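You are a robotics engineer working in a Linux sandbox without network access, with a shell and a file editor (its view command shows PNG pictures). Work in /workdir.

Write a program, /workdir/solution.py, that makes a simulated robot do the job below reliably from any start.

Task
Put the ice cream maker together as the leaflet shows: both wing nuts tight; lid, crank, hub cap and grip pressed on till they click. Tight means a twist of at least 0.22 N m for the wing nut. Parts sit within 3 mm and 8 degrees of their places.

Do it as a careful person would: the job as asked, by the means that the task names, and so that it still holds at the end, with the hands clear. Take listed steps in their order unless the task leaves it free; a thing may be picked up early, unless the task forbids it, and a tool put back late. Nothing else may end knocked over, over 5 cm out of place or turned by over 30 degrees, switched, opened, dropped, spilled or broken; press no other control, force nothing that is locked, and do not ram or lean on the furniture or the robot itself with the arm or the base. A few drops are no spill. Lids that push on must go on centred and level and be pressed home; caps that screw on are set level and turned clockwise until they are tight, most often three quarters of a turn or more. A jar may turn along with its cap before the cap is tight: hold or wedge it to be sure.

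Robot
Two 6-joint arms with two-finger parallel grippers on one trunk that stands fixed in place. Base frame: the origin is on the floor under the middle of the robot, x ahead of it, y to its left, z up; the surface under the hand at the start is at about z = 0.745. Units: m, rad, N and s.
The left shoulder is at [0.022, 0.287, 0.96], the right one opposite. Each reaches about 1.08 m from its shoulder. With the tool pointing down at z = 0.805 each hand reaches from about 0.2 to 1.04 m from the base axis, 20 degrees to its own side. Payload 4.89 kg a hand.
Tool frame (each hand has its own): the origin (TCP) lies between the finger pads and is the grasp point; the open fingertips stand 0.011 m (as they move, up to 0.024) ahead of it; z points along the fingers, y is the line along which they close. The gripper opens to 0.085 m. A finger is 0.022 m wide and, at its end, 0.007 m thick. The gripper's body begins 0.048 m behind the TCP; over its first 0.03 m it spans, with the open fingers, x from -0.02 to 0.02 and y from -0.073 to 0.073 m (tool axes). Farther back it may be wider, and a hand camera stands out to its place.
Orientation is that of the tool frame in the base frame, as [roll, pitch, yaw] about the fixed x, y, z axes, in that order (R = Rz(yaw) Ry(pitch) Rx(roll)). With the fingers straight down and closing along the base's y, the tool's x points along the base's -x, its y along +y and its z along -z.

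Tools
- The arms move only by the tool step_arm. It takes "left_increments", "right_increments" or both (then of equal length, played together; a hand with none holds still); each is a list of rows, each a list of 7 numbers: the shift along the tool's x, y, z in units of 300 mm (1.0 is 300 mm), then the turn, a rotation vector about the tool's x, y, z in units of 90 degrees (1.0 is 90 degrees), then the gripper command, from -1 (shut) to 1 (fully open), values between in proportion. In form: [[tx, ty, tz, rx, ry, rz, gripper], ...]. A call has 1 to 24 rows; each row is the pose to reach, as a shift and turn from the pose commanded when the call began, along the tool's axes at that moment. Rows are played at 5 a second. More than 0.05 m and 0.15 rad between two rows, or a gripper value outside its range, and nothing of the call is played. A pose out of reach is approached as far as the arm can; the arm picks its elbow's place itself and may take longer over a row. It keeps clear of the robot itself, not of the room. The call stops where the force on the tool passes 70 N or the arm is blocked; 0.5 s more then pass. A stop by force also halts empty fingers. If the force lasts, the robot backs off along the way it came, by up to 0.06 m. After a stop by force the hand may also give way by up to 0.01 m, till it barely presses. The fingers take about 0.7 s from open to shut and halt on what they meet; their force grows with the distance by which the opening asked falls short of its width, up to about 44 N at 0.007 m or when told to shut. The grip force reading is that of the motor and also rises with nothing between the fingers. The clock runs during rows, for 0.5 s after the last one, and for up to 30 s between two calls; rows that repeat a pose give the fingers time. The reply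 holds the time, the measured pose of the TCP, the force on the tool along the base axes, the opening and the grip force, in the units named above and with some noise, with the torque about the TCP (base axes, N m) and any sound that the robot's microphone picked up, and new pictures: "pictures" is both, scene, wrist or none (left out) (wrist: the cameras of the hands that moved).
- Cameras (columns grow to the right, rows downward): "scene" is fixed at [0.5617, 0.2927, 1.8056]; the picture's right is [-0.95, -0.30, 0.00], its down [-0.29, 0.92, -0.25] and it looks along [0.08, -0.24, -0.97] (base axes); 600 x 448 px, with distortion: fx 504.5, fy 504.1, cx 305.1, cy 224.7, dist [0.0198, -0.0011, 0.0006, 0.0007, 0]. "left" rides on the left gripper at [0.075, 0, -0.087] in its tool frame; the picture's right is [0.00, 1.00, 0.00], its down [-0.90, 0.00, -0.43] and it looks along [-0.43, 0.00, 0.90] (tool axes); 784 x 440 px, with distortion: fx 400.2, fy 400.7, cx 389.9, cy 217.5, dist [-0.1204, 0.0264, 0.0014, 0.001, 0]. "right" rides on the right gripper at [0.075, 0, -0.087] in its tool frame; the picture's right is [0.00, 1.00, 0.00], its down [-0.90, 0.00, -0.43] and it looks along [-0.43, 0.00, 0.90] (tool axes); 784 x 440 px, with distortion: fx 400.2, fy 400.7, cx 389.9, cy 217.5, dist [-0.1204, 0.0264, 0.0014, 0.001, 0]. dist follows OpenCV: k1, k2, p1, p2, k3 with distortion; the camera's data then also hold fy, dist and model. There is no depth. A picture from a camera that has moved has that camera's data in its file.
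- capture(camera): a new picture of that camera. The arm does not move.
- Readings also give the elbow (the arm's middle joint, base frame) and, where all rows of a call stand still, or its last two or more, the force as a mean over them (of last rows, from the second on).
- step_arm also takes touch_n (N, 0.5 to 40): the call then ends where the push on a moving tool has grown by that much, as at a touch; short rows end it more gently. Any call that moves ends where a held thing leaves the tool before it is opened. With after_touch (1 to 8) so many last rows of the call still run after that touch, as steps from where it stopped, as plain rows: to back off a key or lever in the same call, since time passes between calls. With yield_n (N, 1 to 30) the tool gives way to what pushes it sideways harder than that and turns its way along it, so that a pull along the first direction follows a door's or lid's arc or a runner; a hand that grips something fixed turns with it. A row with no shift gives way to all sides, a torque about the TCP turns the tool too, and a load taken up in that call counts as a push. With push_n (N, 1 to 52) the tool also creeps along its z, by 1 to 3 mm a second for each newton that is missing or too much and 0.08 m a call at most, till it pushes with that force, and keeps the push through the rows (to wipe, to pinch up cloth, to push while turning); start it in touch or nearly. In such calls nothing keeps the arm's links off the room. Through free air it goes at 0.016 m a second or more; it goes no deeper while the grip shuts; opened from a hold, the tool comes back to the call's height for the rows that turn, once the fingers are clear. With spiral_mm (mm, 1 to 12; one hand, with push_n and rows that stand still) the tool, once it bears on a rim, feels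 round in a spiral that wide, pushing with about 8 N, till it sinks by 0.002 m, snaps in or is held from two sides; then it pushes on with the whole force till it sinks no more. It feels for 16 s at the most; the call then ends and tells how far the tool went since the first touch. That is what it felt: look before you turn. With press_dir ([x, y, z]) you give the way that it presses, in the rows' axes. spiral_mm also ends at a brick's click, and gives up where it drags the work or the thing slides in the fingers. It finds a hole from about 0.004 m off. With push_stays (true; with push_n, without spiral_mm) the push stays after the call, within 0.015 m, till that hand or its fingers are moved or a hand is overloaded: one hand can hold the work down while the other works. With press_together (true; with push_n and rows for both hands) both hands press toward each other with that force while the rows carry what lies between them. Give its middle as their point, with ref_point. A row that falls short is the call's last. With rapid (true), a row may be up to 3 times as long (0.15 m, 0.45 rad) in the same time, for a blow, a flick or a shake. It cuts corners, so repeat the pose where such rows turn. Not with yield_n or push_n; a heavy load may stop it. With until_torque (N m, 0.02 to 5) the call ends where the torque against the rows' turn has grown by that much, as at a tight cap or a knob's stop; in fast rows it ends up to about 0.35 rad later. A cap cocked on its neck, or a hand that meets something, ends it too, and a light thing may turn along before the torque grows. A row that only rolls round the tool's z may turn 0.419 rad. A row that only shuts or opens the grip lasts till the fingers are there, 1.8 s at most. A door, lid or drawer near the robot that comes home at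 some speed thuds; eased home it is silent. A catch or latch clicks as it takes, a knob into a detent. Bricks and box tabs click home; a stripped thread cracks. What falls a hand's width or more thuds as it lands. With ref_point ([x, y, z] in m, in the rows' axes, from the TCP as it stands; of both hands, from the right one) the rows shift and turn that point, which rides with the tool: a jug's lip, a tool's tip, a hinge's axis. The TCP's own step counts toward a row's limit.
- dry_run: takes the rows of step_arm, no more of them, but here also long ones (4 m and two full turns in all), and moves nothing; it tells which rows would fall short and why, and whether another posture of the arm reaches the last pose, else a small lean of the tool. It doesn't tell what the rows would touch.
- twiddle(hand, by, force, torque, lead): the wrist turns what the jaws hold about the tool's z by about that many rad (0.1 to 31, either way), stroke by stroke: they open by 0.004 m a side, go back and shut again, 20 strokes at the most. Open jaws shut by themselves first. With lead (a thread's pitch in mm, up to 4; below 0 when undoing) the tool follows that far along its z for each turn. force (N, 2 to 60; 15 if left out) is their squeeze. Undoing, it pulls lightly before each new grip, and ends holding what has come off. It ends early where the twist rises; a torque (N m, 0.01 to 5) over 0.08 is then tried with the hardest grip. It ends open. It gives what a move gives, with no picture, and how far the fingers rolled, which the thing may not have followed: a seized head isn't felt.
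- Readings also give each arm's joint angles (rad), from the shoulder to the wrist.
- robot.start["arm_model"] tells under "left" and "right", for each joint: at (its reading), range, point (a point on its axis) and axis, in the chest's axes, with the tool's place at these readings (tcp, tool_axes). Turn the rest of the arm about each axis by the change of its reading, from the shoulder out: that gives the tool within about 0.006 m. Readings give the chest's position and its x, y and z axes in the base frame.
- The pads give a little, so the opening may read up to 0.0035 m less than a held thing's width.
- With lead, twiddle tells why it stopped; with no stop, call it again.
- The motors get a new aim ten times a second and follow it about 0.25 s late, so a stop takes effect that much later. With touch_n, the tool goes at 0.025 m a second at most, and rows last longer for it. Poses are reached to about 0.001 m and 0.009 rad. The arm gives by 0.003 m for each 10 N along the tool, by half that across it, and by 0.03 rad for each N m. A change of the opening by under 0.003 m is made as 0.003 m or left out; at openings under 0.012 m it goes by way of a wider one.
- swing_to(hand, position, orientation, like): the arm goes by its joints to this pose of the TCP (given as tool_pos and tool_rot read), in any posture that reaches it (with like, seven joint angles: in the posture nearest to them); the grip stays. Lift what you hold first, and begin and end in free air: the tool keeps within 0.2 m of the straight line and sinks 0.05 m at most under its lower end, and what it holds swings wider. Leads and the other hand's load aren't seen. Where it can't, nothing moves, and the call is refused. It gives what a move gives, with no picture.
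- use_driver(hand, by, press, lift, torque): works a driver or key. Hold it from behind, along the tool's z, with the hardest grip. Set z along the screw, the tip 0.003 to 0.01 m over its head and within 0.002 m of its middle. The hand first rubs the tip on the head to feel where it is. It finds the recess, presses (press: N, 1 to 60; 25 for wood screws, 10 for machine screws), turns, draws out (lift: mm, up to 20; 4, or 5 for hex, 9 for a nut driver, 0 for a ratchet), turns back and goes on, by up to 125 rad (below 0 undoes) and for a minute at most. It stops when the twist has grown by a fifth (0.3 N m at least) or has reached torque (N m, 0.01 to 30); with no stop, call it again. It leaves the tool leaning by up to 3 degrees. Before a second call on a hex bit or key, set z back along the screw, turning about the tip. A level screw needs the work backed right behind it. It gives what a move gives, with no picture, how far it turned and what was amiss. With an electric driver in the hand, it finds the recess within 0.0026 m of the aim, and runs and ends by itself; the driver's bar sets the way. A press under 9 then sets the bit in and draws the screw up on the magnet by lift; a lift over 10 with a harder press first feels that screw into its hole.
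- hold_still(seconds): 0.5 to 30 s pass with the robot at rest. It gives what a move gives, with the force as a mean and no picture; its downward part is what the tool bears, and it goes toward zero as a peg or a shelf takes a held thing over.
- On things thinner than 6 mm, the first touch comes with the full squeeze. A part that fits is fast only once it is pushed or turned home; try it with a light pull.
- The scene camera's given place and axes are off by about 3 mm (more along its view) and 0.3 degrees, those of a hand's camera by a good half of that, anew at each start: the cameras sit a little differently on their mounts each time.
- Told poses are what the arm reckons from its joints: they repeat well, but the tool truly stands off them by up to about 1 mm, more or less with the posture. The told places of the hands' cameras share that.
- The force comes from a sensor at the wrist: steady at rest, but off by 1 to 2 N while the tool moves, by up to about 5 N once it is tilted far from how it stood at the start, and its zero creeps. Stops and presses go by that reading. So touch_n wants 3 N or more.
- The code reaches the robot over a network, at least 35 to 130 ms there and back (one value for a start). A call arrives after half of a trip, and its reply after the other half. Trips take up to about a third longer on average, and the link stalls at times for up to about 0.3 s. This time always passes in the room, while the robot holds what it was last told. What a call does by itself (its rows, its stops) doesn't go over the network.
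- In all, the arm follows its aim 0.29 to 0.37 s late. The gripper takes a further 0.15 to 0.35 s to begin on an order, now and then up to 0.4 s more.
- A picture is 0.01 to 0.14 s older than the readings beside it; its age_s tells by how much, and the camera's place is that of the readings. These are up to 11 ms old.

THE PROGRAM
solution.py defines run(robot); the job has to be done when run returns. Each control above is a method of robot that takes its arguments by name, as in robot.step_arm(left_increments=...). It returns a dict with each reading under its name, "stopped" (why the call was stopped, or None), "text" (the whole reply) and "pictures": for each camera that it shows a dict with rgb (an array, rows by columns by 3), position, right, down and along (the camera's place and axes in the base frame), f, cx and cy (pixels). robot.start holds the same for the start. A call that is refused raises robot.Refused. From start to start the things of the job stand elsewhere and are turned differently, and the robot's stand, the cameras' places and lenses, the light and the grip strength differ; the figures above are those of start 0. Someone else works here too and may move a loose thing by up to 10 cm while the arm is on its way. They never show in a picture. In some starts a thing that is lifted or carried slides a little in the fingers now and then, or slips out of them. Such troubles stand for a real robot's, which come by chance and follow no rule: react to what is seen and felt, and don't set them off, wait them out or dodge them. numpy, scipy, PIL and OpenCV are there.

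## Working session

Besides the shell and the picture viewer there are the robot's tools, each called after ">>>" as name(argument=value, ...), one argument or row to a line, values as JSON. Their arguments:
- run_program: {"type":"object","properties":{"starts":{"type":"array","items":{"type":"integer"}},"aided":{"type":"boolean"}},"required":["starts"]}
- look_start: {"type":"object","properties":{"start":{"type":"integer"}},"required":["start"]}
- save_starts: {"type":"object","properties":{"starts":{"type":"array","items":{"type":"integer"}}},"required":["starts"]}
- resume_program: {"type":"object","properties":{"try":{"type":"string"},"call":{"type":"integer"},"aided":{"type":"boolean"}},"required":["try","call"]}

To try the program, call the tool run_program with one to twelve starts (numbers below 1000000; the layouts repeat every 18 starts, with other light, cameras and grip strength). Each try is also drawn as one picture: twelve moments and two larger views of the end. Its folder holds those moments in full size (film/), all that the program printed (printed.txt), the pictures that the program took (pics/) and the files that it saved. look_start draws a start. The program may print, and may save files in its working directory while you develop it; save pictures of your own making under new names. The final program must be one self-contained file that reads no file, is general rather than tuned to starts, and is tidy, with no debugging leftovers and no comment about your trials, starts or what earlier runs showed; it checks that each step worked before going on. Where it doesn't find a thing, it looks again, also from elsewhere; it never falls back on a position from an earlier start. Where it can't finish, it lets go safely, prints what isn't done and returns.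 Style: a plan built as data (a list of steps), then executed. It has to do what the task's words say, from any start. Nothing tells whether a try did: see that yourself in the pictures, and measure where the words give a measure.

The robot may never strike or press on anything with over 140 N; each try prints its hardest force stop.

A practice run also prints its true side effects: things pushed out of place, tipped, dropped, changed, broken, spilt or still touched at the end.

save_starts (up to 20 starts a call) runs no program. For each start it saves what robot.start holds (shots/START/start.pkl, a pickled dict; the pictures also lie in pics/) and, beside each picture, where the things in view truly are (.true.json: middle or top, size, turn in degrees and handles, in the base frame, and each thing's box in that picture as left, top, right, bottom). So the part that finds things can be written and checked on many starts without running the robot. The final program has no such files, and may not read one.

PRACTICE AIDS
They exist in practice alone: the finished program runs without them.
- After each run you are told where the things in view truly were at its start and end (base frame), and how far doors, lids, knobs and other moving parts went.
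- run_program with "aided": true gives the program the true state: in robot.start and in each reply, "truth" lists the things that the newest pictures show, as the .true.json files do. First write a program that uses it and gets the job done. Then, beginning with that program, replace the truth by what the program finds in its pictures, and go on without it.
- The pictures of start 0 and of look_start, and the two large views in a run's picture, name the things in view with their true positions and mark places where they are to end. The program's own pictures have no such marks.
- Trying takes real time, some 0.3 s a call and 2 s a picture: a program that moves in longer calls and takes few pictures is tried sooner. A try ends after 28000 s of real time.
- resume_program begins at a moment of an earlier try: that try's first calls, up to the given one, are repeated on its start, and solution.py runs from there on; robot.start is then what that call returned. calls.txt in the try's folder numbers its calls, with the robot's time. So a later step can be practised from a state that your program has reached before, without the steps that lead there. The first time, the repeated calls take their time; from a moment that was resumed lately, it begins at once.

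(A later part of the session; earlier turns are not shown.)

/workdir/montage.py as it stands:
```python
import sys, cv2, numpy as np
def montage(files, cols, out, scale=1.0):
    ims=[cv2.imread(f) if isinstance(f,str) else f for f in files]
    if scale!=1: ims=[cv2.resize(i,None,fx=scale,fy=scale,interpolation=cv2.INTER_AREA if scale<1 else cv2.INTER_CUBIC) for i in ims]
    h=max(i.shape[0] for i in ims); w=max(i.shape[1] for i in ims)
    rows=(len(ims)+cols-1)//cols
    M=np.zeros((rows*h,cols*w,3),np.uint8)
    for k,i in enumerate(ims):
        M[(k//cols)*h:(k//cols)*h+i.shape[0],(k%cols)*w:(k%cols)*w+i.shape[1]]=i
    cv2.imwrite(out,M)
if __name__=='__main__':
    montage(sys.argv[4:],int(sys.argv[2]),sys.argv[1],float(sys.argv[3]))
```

View /workdir/v/a.png

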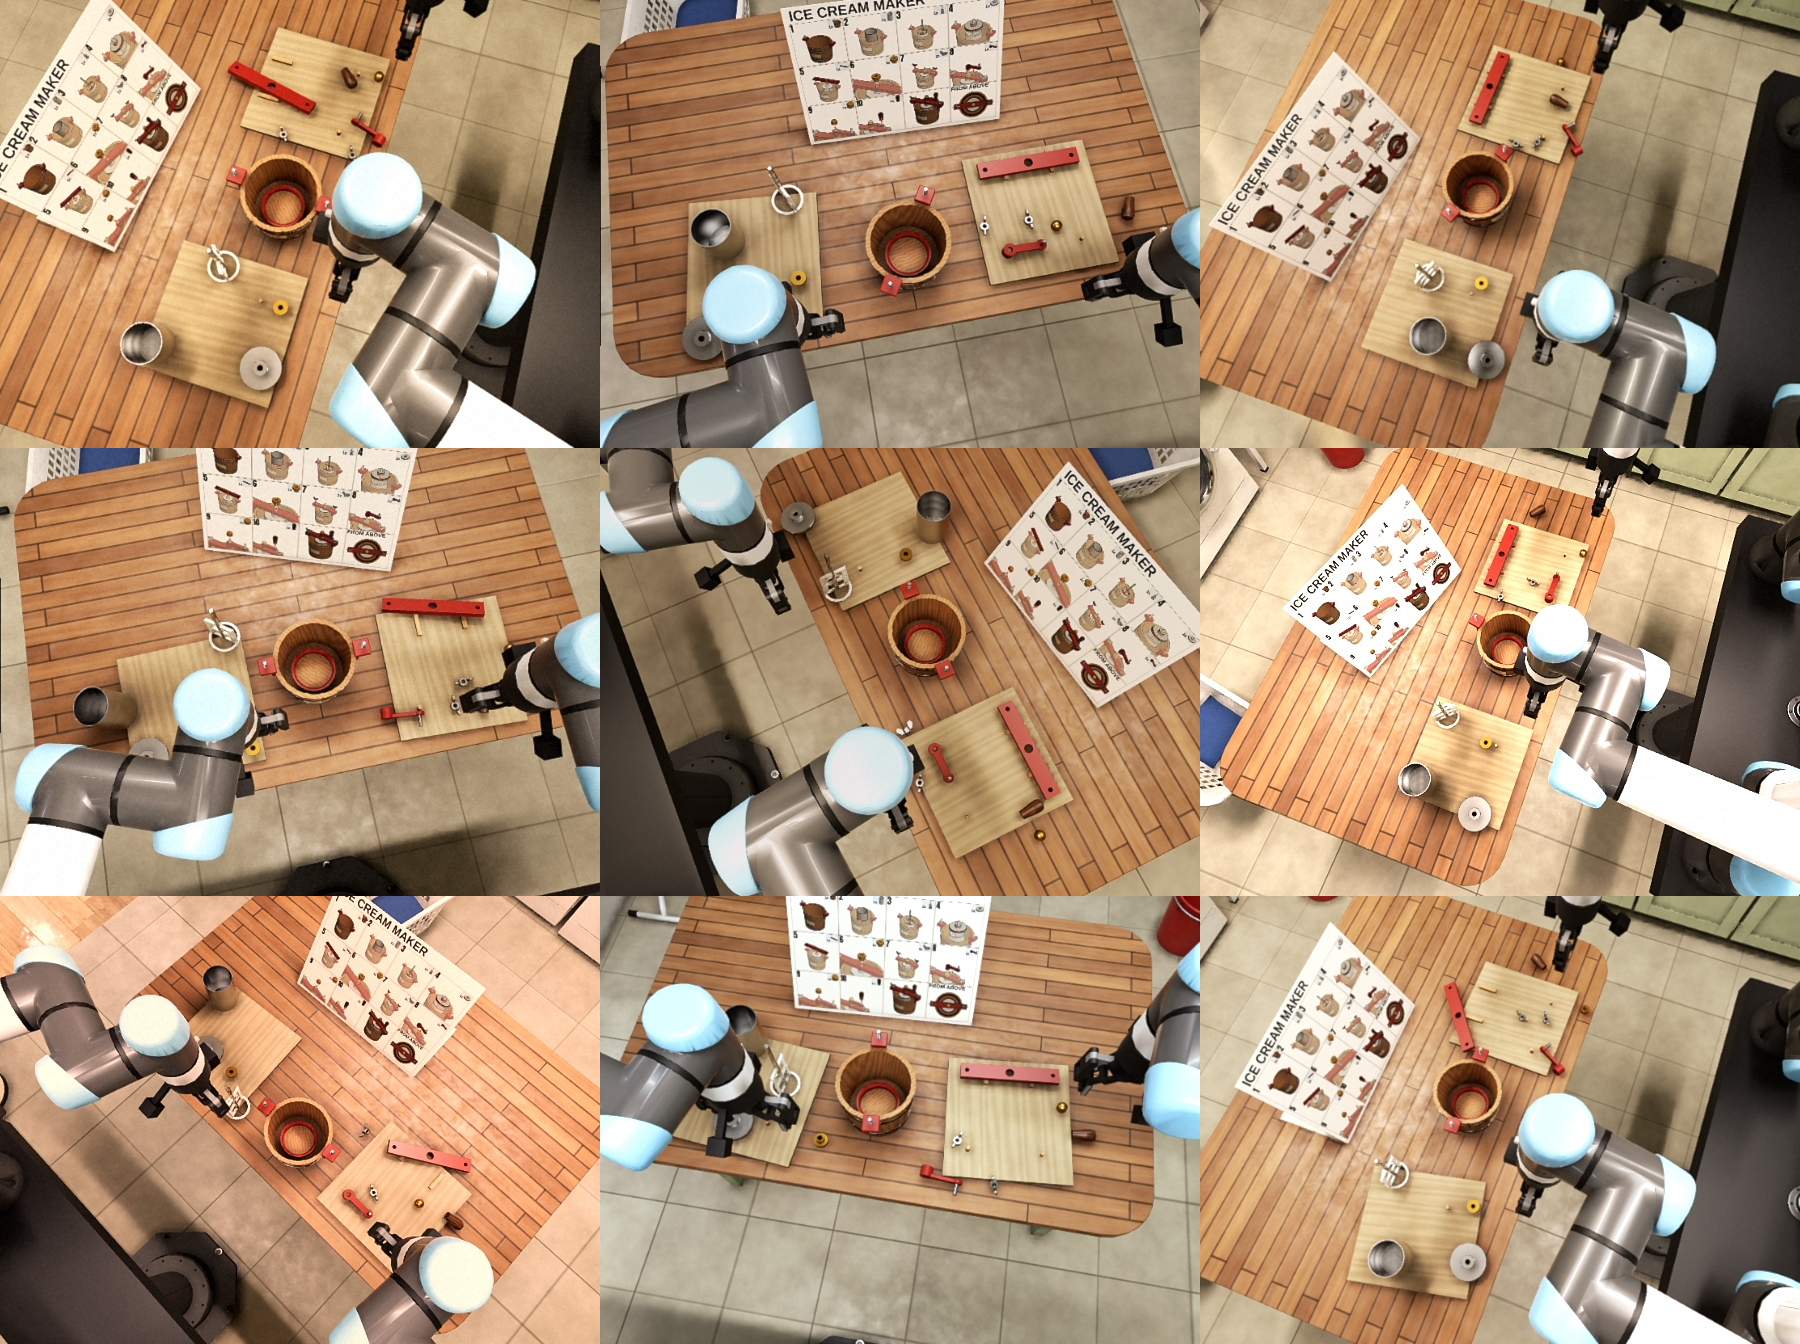

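View /workdir/v/b.png

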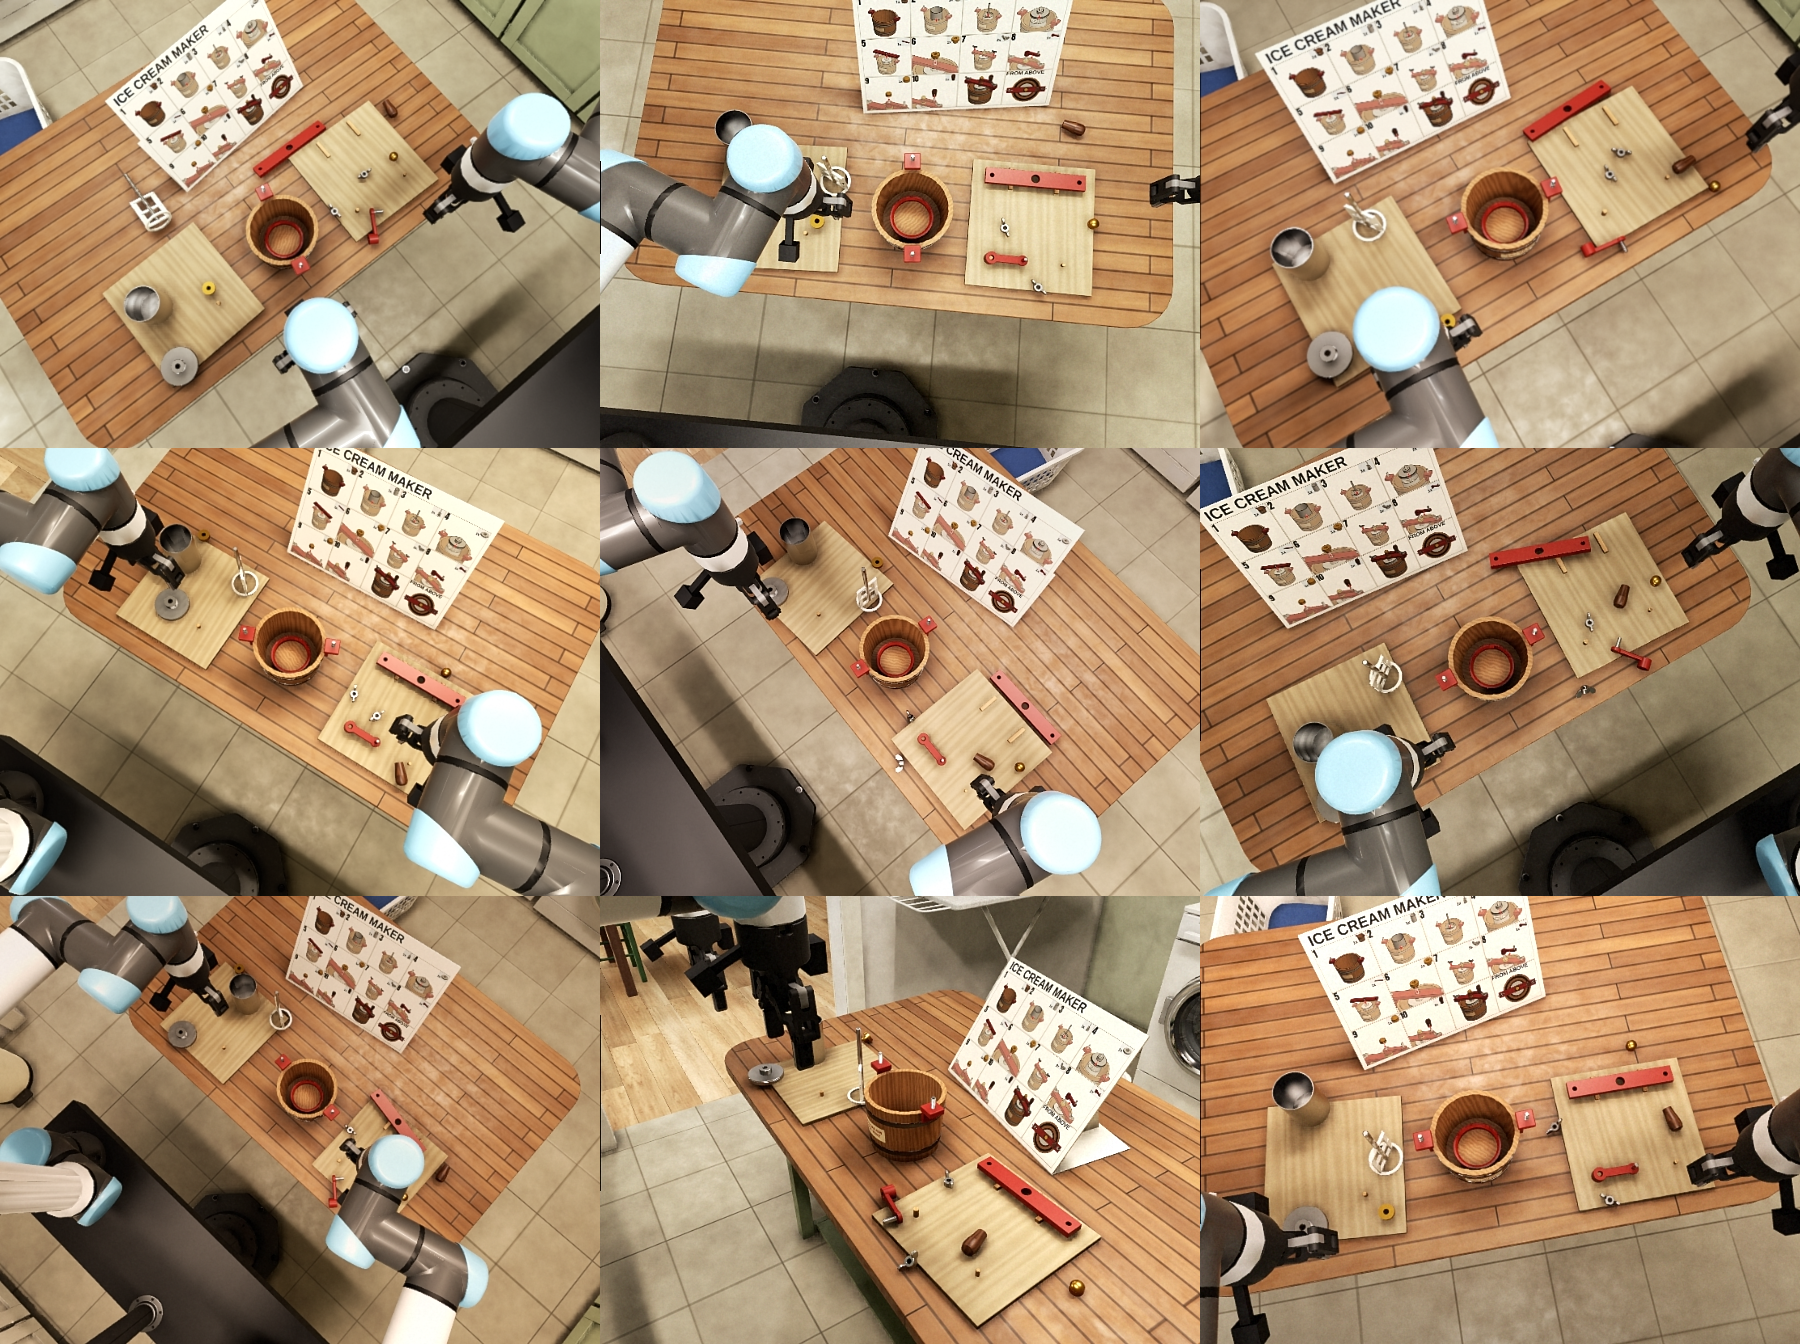

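```bash
cd /workdir; python3 - <<'E'
import json, pickle
allT={}
for s in range(18):
    d={}
    for c in ['scene','right','left']:
        for i,t in enumerate(json.load(open(f'/workdir/shots/{s}/pics/000_{c}.true.json'))['things']):
            d[(t['name'],tuple(t['centre']))]=t
    for k,t in d.items(): allT.setdefault(t['name'],[]).append((s,t))
for n,l in allT.items():
    print(n,set(tuple(t['size']) for s,t in l))
    for s,t in l: print('  ',s,*t['centre'],'yaw',t['yaw'],'tilt',t['tilt'],t['foot_top_z'], {k:v for k,v in t.items() if k not in('name','centre','size','yaw','tilt','foot_top_z','box')} or '')
for s in range(18):
    st=pickle.load(open(f'shots/{s}/start.pkl','rb'))
    print(s,st['left_tool_pos'],st['right_tool_pos'],st['chest position'],st['pictures']['scene']['position'],st['pictures']['scene']['f'],st['pictures']['left']['f'],st['pictures']['right']['f'],st['pictures']['left']['rgb'].shape)
E
```

```text
ice cream maker tub {(0.216, 0.16, 0.163)}
   0 0.7 0.015 0.826 yaw 178.0 tilt 0 [0.745, 0.908] 
   1 0.72 0.147 0.826 yaw -30.0 tilt 0 [0.745, 0.908] 
   2 0.767 0.004 0.826 yaw -111.0 tilt 0 [0.745, 0.908] 
   3 0.69 -0.05 0.826 yaw -90.0 tilt 0 [0.745, 0.908] 
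   4 0.773 0.012 0.826 yaw -93.0 tilt 0 [0.745, 0.908] 
   5 0.697 0.095 0.826 yaw 170.0 tilt 0 [0.745, 0.908] 
   6 0.654 -0.021 0.826 yaw -82.0 tilt 0 [0.745, 0.908] 
   7 0.72 -0.004 0.826 yaw 6.0 tilt 0 [0.745, 0.908] 
   8 0.733 0.045 0.826 yaw -88.0 tilt 0 [0.745, 0.908] 
   9 0.74 0.133 0.826 yaw 169.0 tilt 0 [0.745, 0.908] 
   10 0.611 -0.081 0.826 yaw 5.0 tilt 0 [0.745, 0.908] 
   11 0.768 0.031 0.826 yaw -98.0 tilt 0 [0.745, 0.908] 
   12 0.663 0.098 0.826 yaw 113.0 tilt 0 [0.745, 0.908] 
   13 0.712 -0.012 0.826 yaw 175.0 tilt 0 [0.745, 0.908] 
   14 0.649 -0.015 0.826 yaw -92.0 tilt 0 [0.745, 0.908] 
   15 0.614 0.085 0.826 yaw -95.0 tilt 0 [0.745, 0.908] 
   16 0.79 -0.05 0.826 yaw -90.0 tilt 0 [0.745, 0.908] 
   17 0.767 0.015 0.826 yaw -88.0 tilt 0 [0.745, 0.908] 
cream can {(0.076, 0.076, 0.105)}
   0 0.854 0.365 0.807 yaw 26.0 tilt 0 [0.755, 0.86] 
   1 0.817 0.509 0.807 yaw 69.0 tilt 0 [0.755, 0.86] 
   2 0.755 0.349 0.807 yaw 38.0 tilt 0 [0.755, 0.86] 
   3 0.687 0.374 0.805 yaw -8.0 tilt 14 [0.743, 0.866] 
   4 0.914 0.266 0.807 yaw 19.0 tilt 0 [0.755, 0.86] 
   5 0.784 0.5 0.807 yaw -4.0 tilt 0 [0.755, 0.86] 
   6 0.794 0.407 0.807 yaw -18.0 tilt 0 [0.755, 0.86] 
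   7 0.821 0.309 0.807 yaw 70.0 tilt 0 [0.755, 0.86] 
   8 0.75 0.45 0.807 yaw -81.0 tilt 0 [0.755, 0.86] 
   9 0.794 0.467 0.807 yaw 33.0 tilt 0 [0.755, 0.86] 
   10 0.746 0.296 0.807 yaw 89.0 tilt 0 [0.755, 0.86] 
   11 0.898 0.399 0.807 yaw -53.0 tilt 0 [0.755, 0.86] 
   12 0.74 0.46 0.807 yaw -90.0 tilt 0 [0.755, 0.86] 
   13 0.714 0.382 0.807 yaw 92.0 tilt 0 [0.755, 0.86] 
   14 0.675 0.349 0.807 yaw -88.0 tilt 0 [0.755, 0.86] 
   15 0.709 0.413 0.807 yaw 98.0 tilt 0 [0.755, 0.86] 
   16 0.759 0.349 0.807 yaw 12.0 tilt 0 [0.755, 0.86] 
   17 0.907 0.334 0.807 yaw 98.0 tilt 0 [0.755, 0.86] 
dasher {(0.068, 0.068, 0.172)}
   0 0.78 0.175 0.841 yaw 124.0 tilt 0 [0.755, 0.927] 
   1 0.886 0.375 0.841 yaw -152.0 tilt 0 [0.755, 0.927] 
   2 0.815 0.226 0.841 yaw 68.0 tilt 0 [0.755, 0.927] 
   3 0.803 0.122 0.841 yaw -126.0 tilt 0 [0.755, 0.927] 
   4 0.651 0.225 0.841 yaw -179.0 tilt 0 [0.755, 0.927] 
   5 0.789 0.321 0.841 yaw 44.0 tilt 0 [0.755, 0.927] 
   6 0.604 0.155 0.841 yaw 20.0 tilt 0 [0.755, 0.927] 
   7 0.735 0.208 0.841 yaw -6.0 tilt 0 [0.755, 0.927] 
   8 0.838 0.276 0.841 yaw 90.0 tilt 0 [0.755, 0.927] 
   9 1.042 0.348 0.764 yaw -91.0 tilt 100 [0.709, 0.819] 
   10 0.679 0.093 0.841 yaw 62.0 tilt 0 [0.755, 0.927] 
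   11 0.907 0.266 0.841 yaw -144.0 tilt 0 [0.755, 0.927] 
   12 0.764 0.298 0.841 yaw -139.0 tilt 0 [0.755, 0.927] 
   13 0.765 0.162 0.841 yaw -178.0 tilt 0 [0.755, 0.927] 
   14 0.742 0.187 0.841 yaw -49.0 tilt 0 [0.755, 0.927] 
   15 0.738 0.304 0.841 yaw 58.0 tilt 0 [0.755, 0.927] 
   16 0.787 0.129 0.841 yaw -121.0 tilt 0 [0.755, 0.927] 
   17 0.778 0.196 0.841 yaw -30.0 tilt 0 [0.755, 0.927] 
freezer bridge {(0.216, 0.034, 0.012)}
   0 0.816 -0.248 0.766 yaw 168.0 tilt 17 [0.755, 0.776] 
   1 0.87 -0.14 0.769 yaw -90.0 tilt 0 [0.763, 0.775] 
   2 0.845 -0.292 0.769 yaw -92.0 tilt 0 [0.763, 0.775] 
   3 0.776 -0.331 0.767 yaw -107.0 tilt 21 [0.745, 0.789] 
   4 0.87 -0.29 0.769 yaw -90.0 tilt 0 [0.763, 0.775] 
   5 0.82 -0.19 0.769 yaw -90.0 tilt 0 [0.763, 0.775] 
   6 0.854 -0.286 0.765 yaw 122.0 tilt 8 [0.745, 0.785] 
   7 0.837 -0.278 0.769 yaw -85.0 tilt 0 [0.763, 0.775] 
   8 0.86 -0.18 0.764 yaw -53.0 tilt 18 [0.745, 0.783] 
   9 0.926 -0.024 0.756 yaw 91.0 tilt 19 [0.745, 0.767] 
   10 0.72 -0.34 0.769 yaw -90.0 tilt 0 [0.763, 0.775] 
   11 0.928 -0.219 0.757 yaw -84.0 tilt 13 [0.745, 0.769] 
   12 0.77 -0.19 0.769 yaw -90.0 tilt 0 [0.763, 0.775] 
   13 0.886 -0.302 0.751 yaw -90.0 tilt 0 [0.745, 0.757] 
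   14 0.815 -0.227 0.765 yaw -111.0 tilt 16 [0.745, 0.786] 
   15 0.733 -0.155 0.769 yaw 78.0 tilt 0 [0.763, 0.775] 
   16 0.875 -0.317 0.769 yaw -86.0 tilt 0 [0.763, 0.775] 
   17 0.851 -0.291 0.769 yaw -90.0 tilt 0 [0.763, 0.775] 
shaft bushing {(0.03, 0.03, 0.021)}
   0 0.638 0.221 0.765 yaw -131.0 tilt 0 [0.755, 0.776] 
   1 0.711 0.371 0.765 yaw -30.0 tilt 0 [0.755, 0.776] 
   2 0.694 0.202 0.765 yaw -80.0 tilt 0 [0.755, 0.776] 
   3 0.555 0.104 0.765 yaw -29.0 tilt 0 [0.755, 0.776] 
   4 0.828 0.227 0.765 yaw -11.0 tilt 0 [0.755, 0.776] 
   5 0.664 0.354 0.765 yaw -113.0 tilt 0 [0.755, 0.776] 
   6 0.658 0.231 0.765 yaw -85.0 tilt 0 [0.755, 0.776] 
   7 0.622 0.102 0.755 yaw 100.0 tilt 180 [0.745, 0.766] 
   8 0.63 0.279 0.765 yaw 3.0 tilt 0 [0.755, 0.776] 
   9 0.753 0.343 0.765 yaw 1.0 tilt 0 [0.755, 0.776] 
   10 0.584 0.119 0.765 yaw 147.0 tilt 0 [0.755, 0.776] 
   11 0.656 0.223 0.755 yaw -113.0 tilt 0 [0.745, 0.766] 
   12 0.819 0.46 0.755 yaw -69.0 tilt 0 [0.745, 0.766] 
   13 0.846 0.23 0.755 yaw 144.0 tilt 0 [0.745, 0.766] 
   14 0.546 0.209 0.765 yaw 25.0 tilt 0 [0.755, 0.776] 
   15 0.769 0.506 0.755 yaw 95.0 tilt 0 [0.745, 0.766] 
   16 0.929 0.365 0.757 yaw 61.0 tilt 61 [0.733, 0.781] 
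   17 0.67 0.204 0.765 yaw 176.0 tilt 0 [0.755, 0.776] 
cream can lid {(0.084, 0.084, 0.024)}
   0 0.639 0.345 0.767 yaw 5.0 tilt 0 [0.755, 0.779] 
   1 0.629 0.569 0.765 yaw 26.0 tilt 12 [0.742, 0.789] 
   2 0.626 0.359 0.766 yaw -47.0 tilt 13 [0.741, 0.792] 
   3 0.578 0.317 0.767 yaw 97.0 tilt 0 [0.755, 0.779] 
   4 0.637 0.43 0.763 yaw -179.0 tilt 9 [0.742, 0.784] 
   5 0.628 0.529 0.767 yaw 21.0 tilt 0 [0.755, 0.779] 
   6 0.656 0.325 0.767 yaw 75.0 tilt 0 [0.755, 0.779] 
   7 0.629 0.294 0.767 yaw 45.0 tilt 0 [0.755, 0.779] 
   8 0.594 0.399 0.767 yaw -22.0 tilt 0 [0.755, 0.779] 
   9 0.651 0.496 0.767 yaw -166.0 tilt 0 [0.755, 0.779] 
   10 0.638 0.229 0.767 yaw -152.0 tilt 0 [0.755, 0.779] 
   11 0.715 0.439 0.767 yaw -126.0 tilt 0 [0.755, 0.779] 
   12 0.623 0.418 0.767 yaw 83.0 tilt 0 [0.755, 0.779] 
   13 0.581 0.338 0.767 yaw -120.0 tilt 0 [0.755, 0.779] 
   14 0.566 0.386 0.767 yaw 166.0 tilt 0 [0.755, 0.779] 
   15 0.505 0.485 0.767 yaw -125.0 tilt 0 [0.755, 0.779] 
   16 0.634 0.328 0.767 yaw -116.0 tilt 0 [0.755, 0.779] 
   17 0.669 0.359 0.767 yaw 50.0 tilt 0 [0.755, 0.779] 
wing nut {(0.043, 0.018, 0.02)}
   0 0.753 -0.146 0.765 yaw -55.0 tilt 0 [0.755, 0.775] 
   0 0.592 -0.146 0.765 yaw 120.0 tilt 0 [0.755, 0.775] 
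   1 0.751 -0.019 0.765 yaw 168.0 tilt 0 [0.755, 0.775] 
   1 0.748 -0.112 0.765 yaw -177.0 tilt 0 [0.755, 0.775] 
   2 0.73 -0.164 0.765 yaw 167.0 tilt 0 [0.755, 0.775] 
   2 0.681 -0.185 0.765 yaw -104.0 tilt 0 [0.755, 0.775] 
   3 0.557 -0.323 0.765 yaw -175.0 tilt 0 [0.755, 0.775] 
   3 0.603 -0.353 0.765 yaw -84.0 tilt 0 [0.755, 0.775] 
   4 0.631 -0.255 0.765 yaw 60.0 tilt 0 [0.755, 0.775] 
   4 0.653 -0.138 0.754 yaw -168.0 tilt 90 [0.738, 0.769] 
   5 0.701 -0.138 0.765 yaw 170.0 tilt 0 [0.755, 0.775] 
   5 0.776 -0.061 0.765 yaw -85.0 tilt 0 [0.755, 0.775] 
   6 0.792 -0.124 0.753 yaw -169.0 tilt 128 [0.739, 0.766] 
   6 0.689 -0.247 0.765 yaw 65.0 tilt 0 [0.755, 0.775] 
   7 0.664 -0.185 0.765 yaw -24.0 tilt 0 [0.755, 0.775] 
   7 0.584 -0.272 0.759 yaw 24.0 tilt 36 [0.737, 0.781] 
   8 0.636 -0.256 0.765 yaw 123.0 tilt 0 [0.755, 0.775] 
   8 0.699 -0.239 0.765 yaw 154.0 tilt 0 [0.755, 0.775] 
   9 0.722 -0.009 0.765 yaw 3.0 tilt 0 [0.755, 0.775] 
   9 0.753 -0.129 0.765 yaw -93.0 tilt 0 [0.755, 0.775] 
   10 0.608 -0.282 0.765 yaw -159.0 tilt 0 [0.755, 0.775] 
   10 0.488 -0.359 0.765 yaw 49.0 tilt 0 [0.755, 0.775] 
   11 0.784 -0.259 0.765 yaw -131.0 tilt 0 [0.755, 0.775] 
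   11 0.754 -0.211 0.765 yaw -178.0 tilt 0 [0.755, 0.775] 
   12 0.662 -0.075 0.765 yaw -158.0 tilt 0 [0.755, 0.775] 
   12 0.645 -0.145 0.765 yaw 154.0 tilt 0 [0.755, 0.775] 
   13 0.65 -0.145 0.759 yaw -113.0 tilt 42 [0.736, 0.783] 
   13 0.561 -0.213 0.754 yaw -128.0 tilt 90 [0.738, 0.769] 
   14 0.629 -0.241 0.765 yaw -21.0 tilt 0 [0.755, 0.775] 
   14 0.509 -0.16 0.753 yaw 78.0 tilt 128 [0.739, 0.766] 
   15 0.626 -0.071 0.765 yaw -89.0 tilt 0 [0.755, 0.775] 
   15 0.567 -0.208 0.765 yaw 43.0 tilt 0 [0.755, 0.775] 
   16 0.782 -0.213 0.765 yaw -110.0 tilt 0 [0.755, 0.775] 
   16 0.624 -0.325 0.759 yaw -3.0 tilt 40 [0.737, 0.781] 
   17 0.784 -0.143 0.757 yaw 121.0 tilt 21 [0.74, 0.775] 
   17 0.62 -0.216 0.765 yaw 53.0 tilt 0 [0.755, 0.775] 
freezer crank {(0.09, 0.026, 0.046)}
   0 0.574 -0.219 0.763 yaw -14.0 tilt 92 [0.742, 0.783] 
   1 0.69 -0.088 0.777 yaw -90.0 tilt 3 [0.751, 0.802] 
   2 0.594 -0.227 0.762 yaw -40.0 tilt 90 [0.743, 0.78] 
   3 0.555 -0.211 0.764 yaw -96.0 tilt 90 [0.748, 0.78] 
   4 0.69 -0.238 0.777 yaw -90.0 tilt 3 [0.751, 0.802] 
   5 0.64 -0.138 0.777 yaw -90.0 tilt 3 [0.751, 0.802] 
   6 0.64 -0.238 0.777 yaw -90.0 tilt 3 [0.751, 0.802] 
   7 0.574 -0.162 0.757 yaw -94.0 tilt 90 [0.743, 0.771] 
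   8 0.58 -0.156 0.763 yaw -25.0 tilt 94 [0.741, 0.785] 
   9 0.632 -0.067 0.763 yaw -31.0 tilt 93 [0.746, 0.781] 
   10 0.54 -0.288 0.777 yaw -90.0 tilt 3 [0.751, 0.802] 
   11 0.625 -0.116 0.763 yaw -97.0 tilt 90 [0.748, 0.779] 
   12 0.59 -0.138 0.777 yaw -90.0 tilt 3 [0.751, 0.802] 
   13 0.64 -0.238 0.777 yaw -90.0 tilt 3 [0.751, 0.802] 
   14 0.529 -0.284 0.762 yaw 41.0 tilt 90 [0.743, 0.781] 
   15 0.472 -0.157 0.762 yaw 46.0 tilt 90 [0.743, 0.78] 
   16 0.656 -0.208 0.764 yaw -100.0 tilt 91 [0.747, 0.78] 
   17 0.671 -0.239 0.777 yaw -90.0 tilt 3 [0.751, 0.802] 
hub cap {(0.022, 0.022, 0.018)}
   0 0.589 -0.352 0.764 yaw -22.0 tilt 0 [0.755, 0.773] 
   1 0.726 -0.166 0.764 yaw 85.0 tilt 0 [0.755, 0.773] 
   2 0.691 -0.435 0.758 yaw -55.0 tilt 33 [0.743, 0.774] 
   3 0.654 -0.47 0.764 yaw -77.0 tilt 0 [0.755, 0.773] 
   4 0.811 -0.458 0.754 yaw -53.0 tilt 0 [0.745, 0.763] 
   5 0.59 -0.284 0.764 yaw -2.0 tilt 0 [0.755, 0.773] 
   6 0.748 -0.345 0.764 yaw -24.0 tilt 0 [0.755, 0.773] 
   7 0.778 -0.399 0.764 yaw -142.0 tilt 0 [0.755, 0.773] 
   8 0.548 -0.326 0.754 yaw -93.0 tilt 180 [0.745, 0.763] 
   9 0.745 -0.22 0.764 yaw 44.0 tilt 0 [0.755, 0.773] 
   10 0.635 -0.471 0.764 yaw -111.0 tilt 0 [0.755, 0.773] 
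   11 0.626 -0.387 0.754 yaw -147.0 tilt 0 [0.745, 0.763] 
   12 0.825 -0.234 0.754 yaw -64.0 tilt 0 [0.745, 0.763] 
   13 0.774 -0.4 0.764 yaw 102.0 tilt 0 [0.755, 0.773] 
   14 0.638 -0.411 0.764 yaw 112.0 tilt 0 [0.755, 0.773] 
   15 0.587 -0.304 0.764 yaw -25.0 tilt 0 [0.755, 0.773] 
   16 0.816 -0.497 0.754 yaw 131.0 tilt 0 [0.745, 0.763] 
   17 0.934 -0.34 0.754 yaw 129.0 tilt 0 [0.745, 0.763] 
crank grip {(0.027, 0.027, 0.05)}
   0 0.653 -0.323 0.768 yaw -130.0 tilt 86 [0.748, 0.787] 
   1 0.736 -0.325 0.758 yaw -133.0 tilt 87 [0.741, 0.774] 
   2 0.662 -0.312 0.768 yaw 79.0 tilt 86 [0.748, 0.787] 
   3 0.555 -0.382 0.768 yaw 169.0 tilt 87 [0.753, 0.783] 
   4 0.818 -0.403 0.768 yaw -176.0 tilt 87 [0.753, 0.783] 
   5 0.77 -0.383 0.758 yaw 136.0 tilt 86 [0.738, 0.777] 
   6 0.775 -0.433 0.763 yaw -134.0 tilt 112 [0.737, 0.789] 
   7 0.724 -0.448 0.758 yaw 24.0 tilt 87 [0.741, 0.774] 
   8 0.718 -0.425 0.758 yaw 53.0 tilt 86 [0.738, 0.777] 
   9 0.854 -0.302 0.758 yaw -83.0 tilt 87 [0.741, 0.774] 
   10 0.851 -0.423 0.758 yaw -16.0 tilt 87 [0.737, 0.778] 
   11 0.695 -0.353 0.768 yaw -5.0 tilt 86 [0.748, 0.787] 
   12 0.559 -0.253 0.768 yaw 37.0 tilt 87 [0.753, 0.783] 
   13 0.716 -0.338 0.768 yaw 107.0 tilt 87 [0.753, 0.783] 
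   14 0.643 -0.328 0.768 yaw 32.0 tilt 86 [0.748, 0.787] 
   15 0.71 -0.344 0.758 yaw -75.0 tilt 86 [0.738, 0.777] 
   16 0.729 -0.355 0.768 yaw 104.0 tilt 86 [0.748, 0.787] 
   17 0.755 -0.376 0.768 yaw 93.0 tilt 86 [0.748, 0.787] 
second ice cream maker parts board {(0.27, 0.28, 0.028)}
   0 0.716 -0.275 0.759 yaw -91.0 tilt 0 [0.745, 0.773] 
   1 0.77 -0.14 0.759 yaw -90.0 tilt 0 [0.745, 0.773] 
   2 0.745 -0.289 0.759 yaw -92.0 tilt 0 [0.745, 0.773] 
   3 0.644 -0.337 0.759 yaw -92.0 tilt 0 [0.745, 0.773] 
   4 0.77 -0.29 0.759 yaw -90.0 tilt 0 [0.745, 0.773] 
   5 0.72 -0.19 0.759 yaw -90.0 tilt 0 [0.745, 0.773] 
   6 0.72 -0.29 0.759 yaw -90.0 tilt 0 [0.745, 0.773] 
   7 0.738 -0.287 0.759 yaw -85.0 tilt 0 [0.745, 0.773] 
   8 0.72 -0.24 0.759 yaw -90.0 tilt 0 [0.745, 0.773] 
   9 0.77 -0.14 0.759 yaw -90.0 tilt 0 [0.745, 0.773] 
   10 0.62 -0.34 0.759 yaw -90.0 tilt 0 [0.745, 0.773] 
   11 0.77 -0.24 0.759 yaw -90.0 tilt 0 [0.745, 0.773] 
   12 0.67 -0.19 0.759 yaw -90.0 tilt 0 [0.745, 0.773] 
   13 0.72 -0.29 0.759 yaw -90.0 tilt 0 [0.745, 0.773] 
   14 0.673 -0.301 0.759 yaw -93.0 tilt 0 [0.745, 0.773] 
   15 0.62 -0.19 0.759 yaw -90.0 tilt 0 [0.745, 0.773] 
   17 0.751 -0.291 0.759 yaw -90.0 tilt 0 [0.745, 0.773] 
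first ice cream maker parts board {(0.27, 0.28, 0.023)}
   0 0.741 0.28 0.756 yaw -90.0 tilt 0 [0.745, 0.768] 
   1 0.767 0.459 0.756 yaw -95.0 tilt 0 [0.745, 0.768] 
   2 0.77 0.29 0.756 yaw -90.0 tilt 0 [0.745, 0.768] 
   3 0.665 0.22 0.756 yaw -89.0 tilt 0 [0.745, 0.768] 
   4 0.778 0.305 0.756 yaw -89.0 tilt 0 [0.745, 0.768] 
   5 0.696 0.411 0.756 yaw -90.0 tilt 0 [0.745, 0.768] 
   6 0.713 0.295 0.756 yaw -85.0 tilt 0 [0.745, 0.768] 
   7 0.704 0.276 0.756 yaw -96.0 tilt 0 [0.745, 0.768] 
   8 0.731 0.374 0.756 yaw -77.0 tilt 0 [0.745, 0.768] 
   10 0.615 0.206 0.756 yaw -88.0 tilt 0 [0.745, 0.768] 
   11 0.801 0.327 0.756 yaw -87.0 tilt 0 [0.745, 0.768] 
   12 0.67 0.39 0.756 yaw -90.0 tilt 0 [0.745, 0.768] 
   13 0.691 0.278 0.756 yaw -84.0 tilt 0 [0.745, 0.768] 
   14 0.678 0.297 0.756 yaw -93.0 tilt 0 [0.745, 0.768] 
   15 0.619 0.426 0.756 yaw -91.0 tilt 0 [0.745, 0.768] 
   16 0.77 0.24 0.756 yaw -90.0 tilt 0 [0.745, 0.768] 
   17 0.778 0.298 0.756 yaw -95.0 tilt 0 [0.745, 0.768] 
0 [0.5422, 0.1412, 1.0992] [0.5542, -0.2615, 1.0657] [0.0, 0.0002, 0.96] [0.5617 0.2927 1.8056] 504.5 400.2 400.2 (440, 784, 3)
1 [0.5568, 0.3435, 1.0611] [0.5406, -0.1483, 1.0337] [-0.0, -0.0001, 0.9599] [0.4321 0.2062 1.8942] 572.3 400.2 400.2 (440, 784, 3)
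2 [0.5383, 0.2514, 1.0504] [0.5904, -0.2219, 1.1358] [-0.0001, 0.0001, 0.9601] [0.6008 0.3136 1.8192] 449.0 400.2 400.2 (440, 784, 3)
3 [0.552, 0.0964, 1.038] [0.5194, -0.2964, 1.0781] [-0.0, 0.0001, 0.9601] [0.4365 0.0202 1.8709] 536.8 400.2 400.2 (440, 784, 3)
4 [0.5399, 0.1528, 1.0483] [0.574, -0.2319, 1.1376] [0.0002, 0.0, 0.9599] [ 0.5931 -0.2676  1.8793] 517.9 400.2 400.2 (440, 784, 3)
5 [0.5749, 0.2431, 1.0776] [0.5867, -0.2424, 1.0594] [-0.0001, 0.0001, 0.9599] [0.5717 0.4585 1.8668] 412.3 400.2 400.2 (440, 784, 3)
6 [0.5465, 0.1242, 1.0774] [0.5825, -0.3362, 1.0865] [0.0, -0.0001, 0.9602] [ 0.4959 -0.1869  1.8706] 443.5 400.2 400.2 (440, 784, 3)
7 [0.5429, 0.1388, 1.051] [0.6591, -0.3924, 1.0926] [-0.0001, 0.0, 0.96] [ 0.2855 -0.1372  1.7908] 514.8 400.2 400.2 (440, 784, 3)
8 [0.5166, 0.2172, 1.1127] [0.613, -0.2329, 1.0953] [-0.0001, -0.0, 0.9601] [0.5239 0.3573 1.8433] 444.4 400.2 400.2 (440, 784, 3)
9 [0.5139, 0.225, 1.081] [0.5492, -0.1094, 1.0874] [-0.0001, -0.0001, 0.9599] [0.5124 0.2469 1.855 ] 458.1 400.2 400.2 (440, 784, 3)
10 [0.554, 0.0853, 1.0409] [0.6102, -0.4999, 1.0899] [0.0001, 0.0002, 0.9599] [ 0.3924 -0.0871  1.8832] 527.7 400.2 400.2 (440, 784, 3)
11 [0.5718, 0.2597, 1.0417] [0.5935, -0.3276, 1.1057] [0.0003, -0.0, 0.9601] [0.4543 0.2131 1.846 ] 567.7 400.2 400.2 (440, 784, 3)
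12 [0.5963, 0.3398, 1.0576] [0.5664, -0.2311, 1.0762] [-0.0001, 0.0001, 0.9601] [ 0.4082 -0.099   1.8213] 466.9 400.2 400.2 (440, 784, 3)
13 [0.5421, 0.141, 1.137] [0.626, -0.4005, 1.0955] [-0.0001, -0.0001, 0.9599] [ 0.5338 -0.2733  1.8497] 451.2 400.2 400.2 (440, 784, 3)
14 [0.5307, 0.18, 1.0749] [0.5873, -0.383, 1.0919] [-0.0, -0.0003, 0.96] [0.4727 0.0545 1.864 ] 537.0 400.2 400.2 (440, 784, 3)
15 [0.5709, 0.3447, 1.0906] [0.538, -0.1566, 1.0475] [-0.0001, 0.0002, 0.96] [ 0.424  -0.0855  1.8972] 403.6 400.2 400.2 (440, 784, 3)
16 [0.5251, 0.1955, 1.0352] [0.5149, -0.2215, 1.1305] [0.0001, -0.0001, 0.96] [ 0.325  -0.7898  1.4496] 544.5 400.2 400.2 (440, 784, 3)
17 [0.5674, 0.2616, 1.1384] [0.5827, -0.3196, 1.0793] [-0.0001, -0.0001, 0.9599] [0.4678 0.0186 1.8226] 556.2 400.2 400.2 (440, 784, 3)
```

>>> look_start(
  start=16,
)

```text
time_s: 0.0
left_tool_pos: [0.5251, 0.1955, 1.0352]
left_tool_rot: [-3.141, 0.0, 3.141]
left_ft_force: [0.0, 0.0, 0.0]
left_ft_torque: [0.0, 0.0, 0.0]
left_gripper_width: 0.0851
left_finger_force: 0.1
left_joint angles: [0.187, 0.051, 0.0, 1.798, 1.848, 1.571, 0.187]
left_elbow: [0.0798, 0.409, 1.3841]
right_tool_pos: [0.5149, -0.2215, 1.1305]
right_tool_rot: [3.14, 0.0, 3.14]
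right_ft_force: [0.0, 0.0, 0.0]
right_ft_torque: [0.0, 0.0, 0.0]
right_gripper_width: 0.0851
right_finger_force: 0.0
right_joint angles: [0.138, -0.033, 0.0, 1.635, 1.602, 1.569, 0.14]
right_elbow: [0.0451, -0.4149, 1.385]
chest position: [0.0001, -0.0001, 0.96]
chest axes: [[1.0, -0.0002, 0.0], [0.0002, 1.0, 0.0], [0.0, 0.0, 1.0]]
pictures: runs/002_start16/pics/000_scene.png, runs/002_start16/pics/000_right.png, runs/002_start16/pics/000_left.png
```

View /workdir/runs/002_start16/pics/000_scene.png

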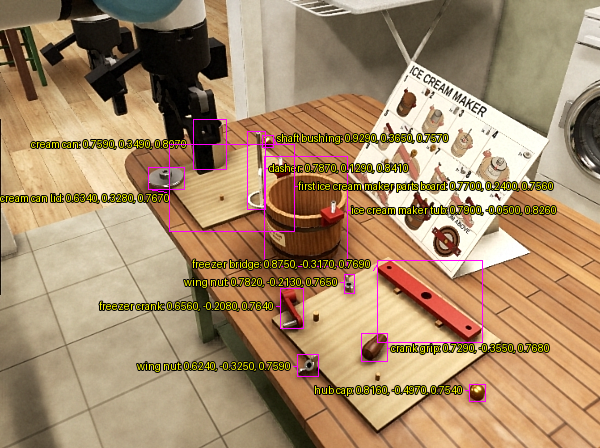

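```bash
cd /workdir; python3 montage.py v/a.png 2 1 shots/{1,3,7,9}/pics/000_{right,left}.png; ls runs; cp shots/0/pics/000_scene.png /tmp/x.png
```

```text
002_start16
```

View /workdir/v/a.png

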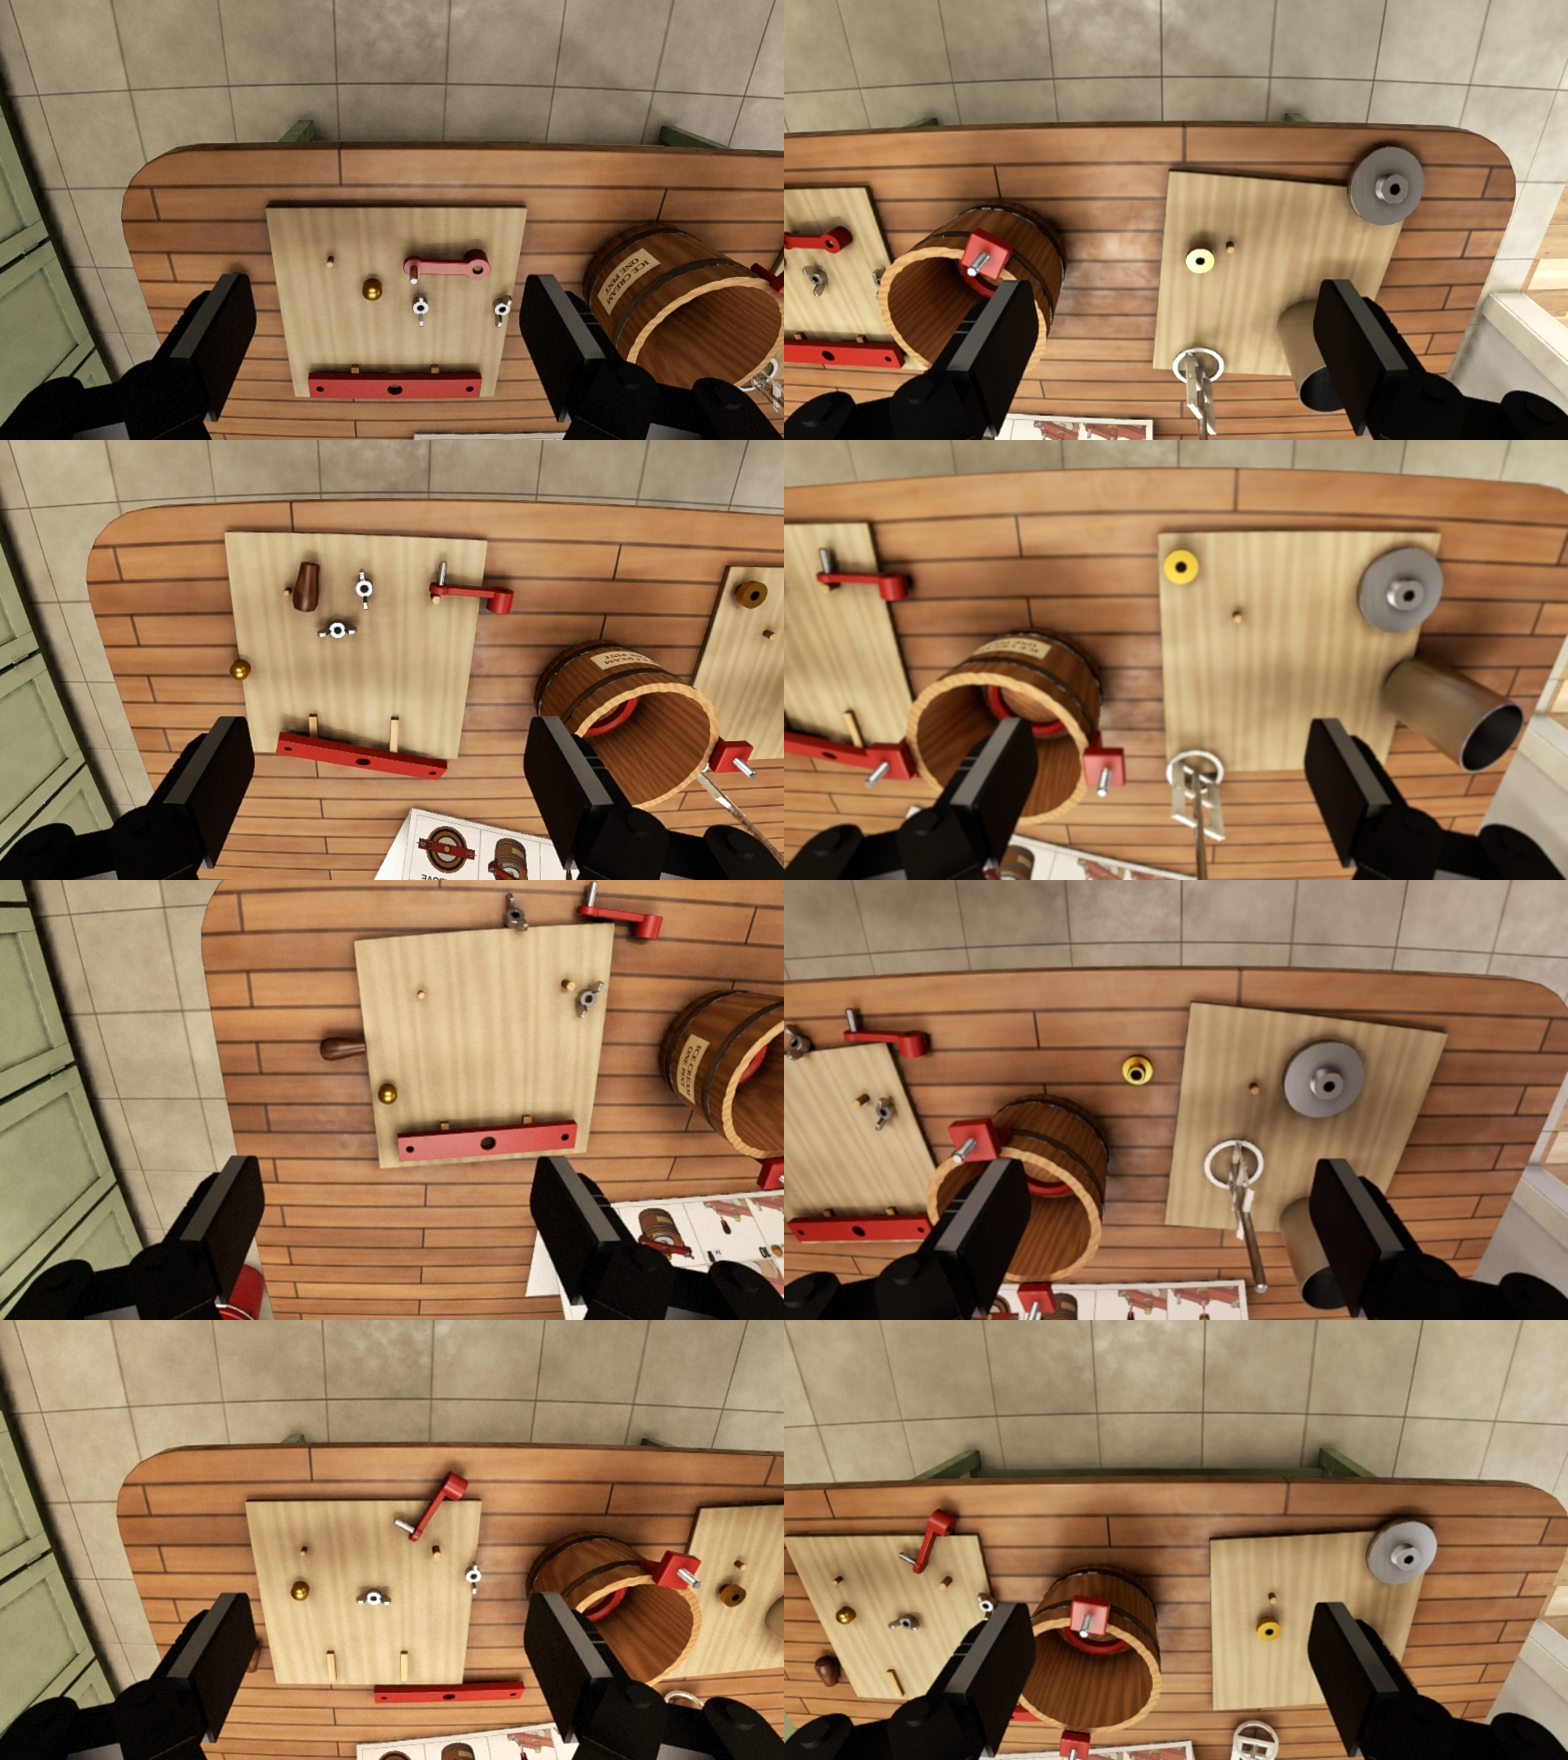

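>>> save_starts(
  starts=[18,19,20,21,22,23,24,25,26,27,28,29,30,31,32,33,34,35,1006,50009],
)

```text
shots/18: start.pkl, pics/000_scene.true.json, pics/000_right.true.json, pics/000_left.true.json
shots/19: start.pkl, pics/000_scene.true.json, pics/000_right.true.json, pics/000_left.true.json
shots/20: start.pkl, pics/000_scene.true.json, pics/000_right.true.json, pics/000_left.true.json
shots/21: start.pkl, pics/000_scene.true.json, pics/000_right.true.json, pics/000_left.true.json
shots/22: start.pkl, pics/000_scene.true.json, pics/000_right.true.json, pics/000_left.true.json
shots/23: start.pkl, pics/000_scene.true.json, pics/000_right.true.json, pics/000_left.true.json
shots/24: start.pkl, pics/000_scene.true.json, pics/000_right.true.json, pics/000_left.true.json
shots/25: start.pkl, pics/000_scene.true.json, pics/000_right.true.json, pics/000_left.true.json
shots/26: start.pkl, pics/000_scene.true.json, pics/000_right.true.json, pics/000_left.true.json
shots/27: start.pkl, pics/000_scene.true.json, pics/000_right.true.json, pics/000_left.true.json
shots/28: start.pkl, pics/000_scene.true.json, pics/000_right.true.json, pics/000_left.true.json
shots/29: start.pkl, pics/000_scene.true.json, pics/000_right.true.json, pics/000_left.true.json
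shots/30: start.pkl, pics/000_scene.true.json, pics/000_right.true.json, pics/000_left.true.json
shots/31: start.pkl, pics/000_scene.true.json, pics/000_right.true.json, pics/000_left.true.json
shots/32: start.pkl, pics/000_scene.true.json, pics/000_right.true.json, pics/000_left.true.json
shots/33: start.pkl, pics/000_scene.true.json, pics/000_right.true.json, pics/000_left.true.json
shots/34: start.pkl, pics/000_scene.true.json, pics/000_right.true.json, pics/000_left.true.json
shots/35: start.pkl, pics/000_scene.true.json, pics/000_right.true.json, pics/000_left.true.json
shots/1006: start.pkl, pics/000_scene.true.json, pics/000_right.true.json, pics/000_left.true.json
shots/50009: start.pkl, pics/000_scene.true.json, pics/000_right.true.json, pics/000_left.true.json
```

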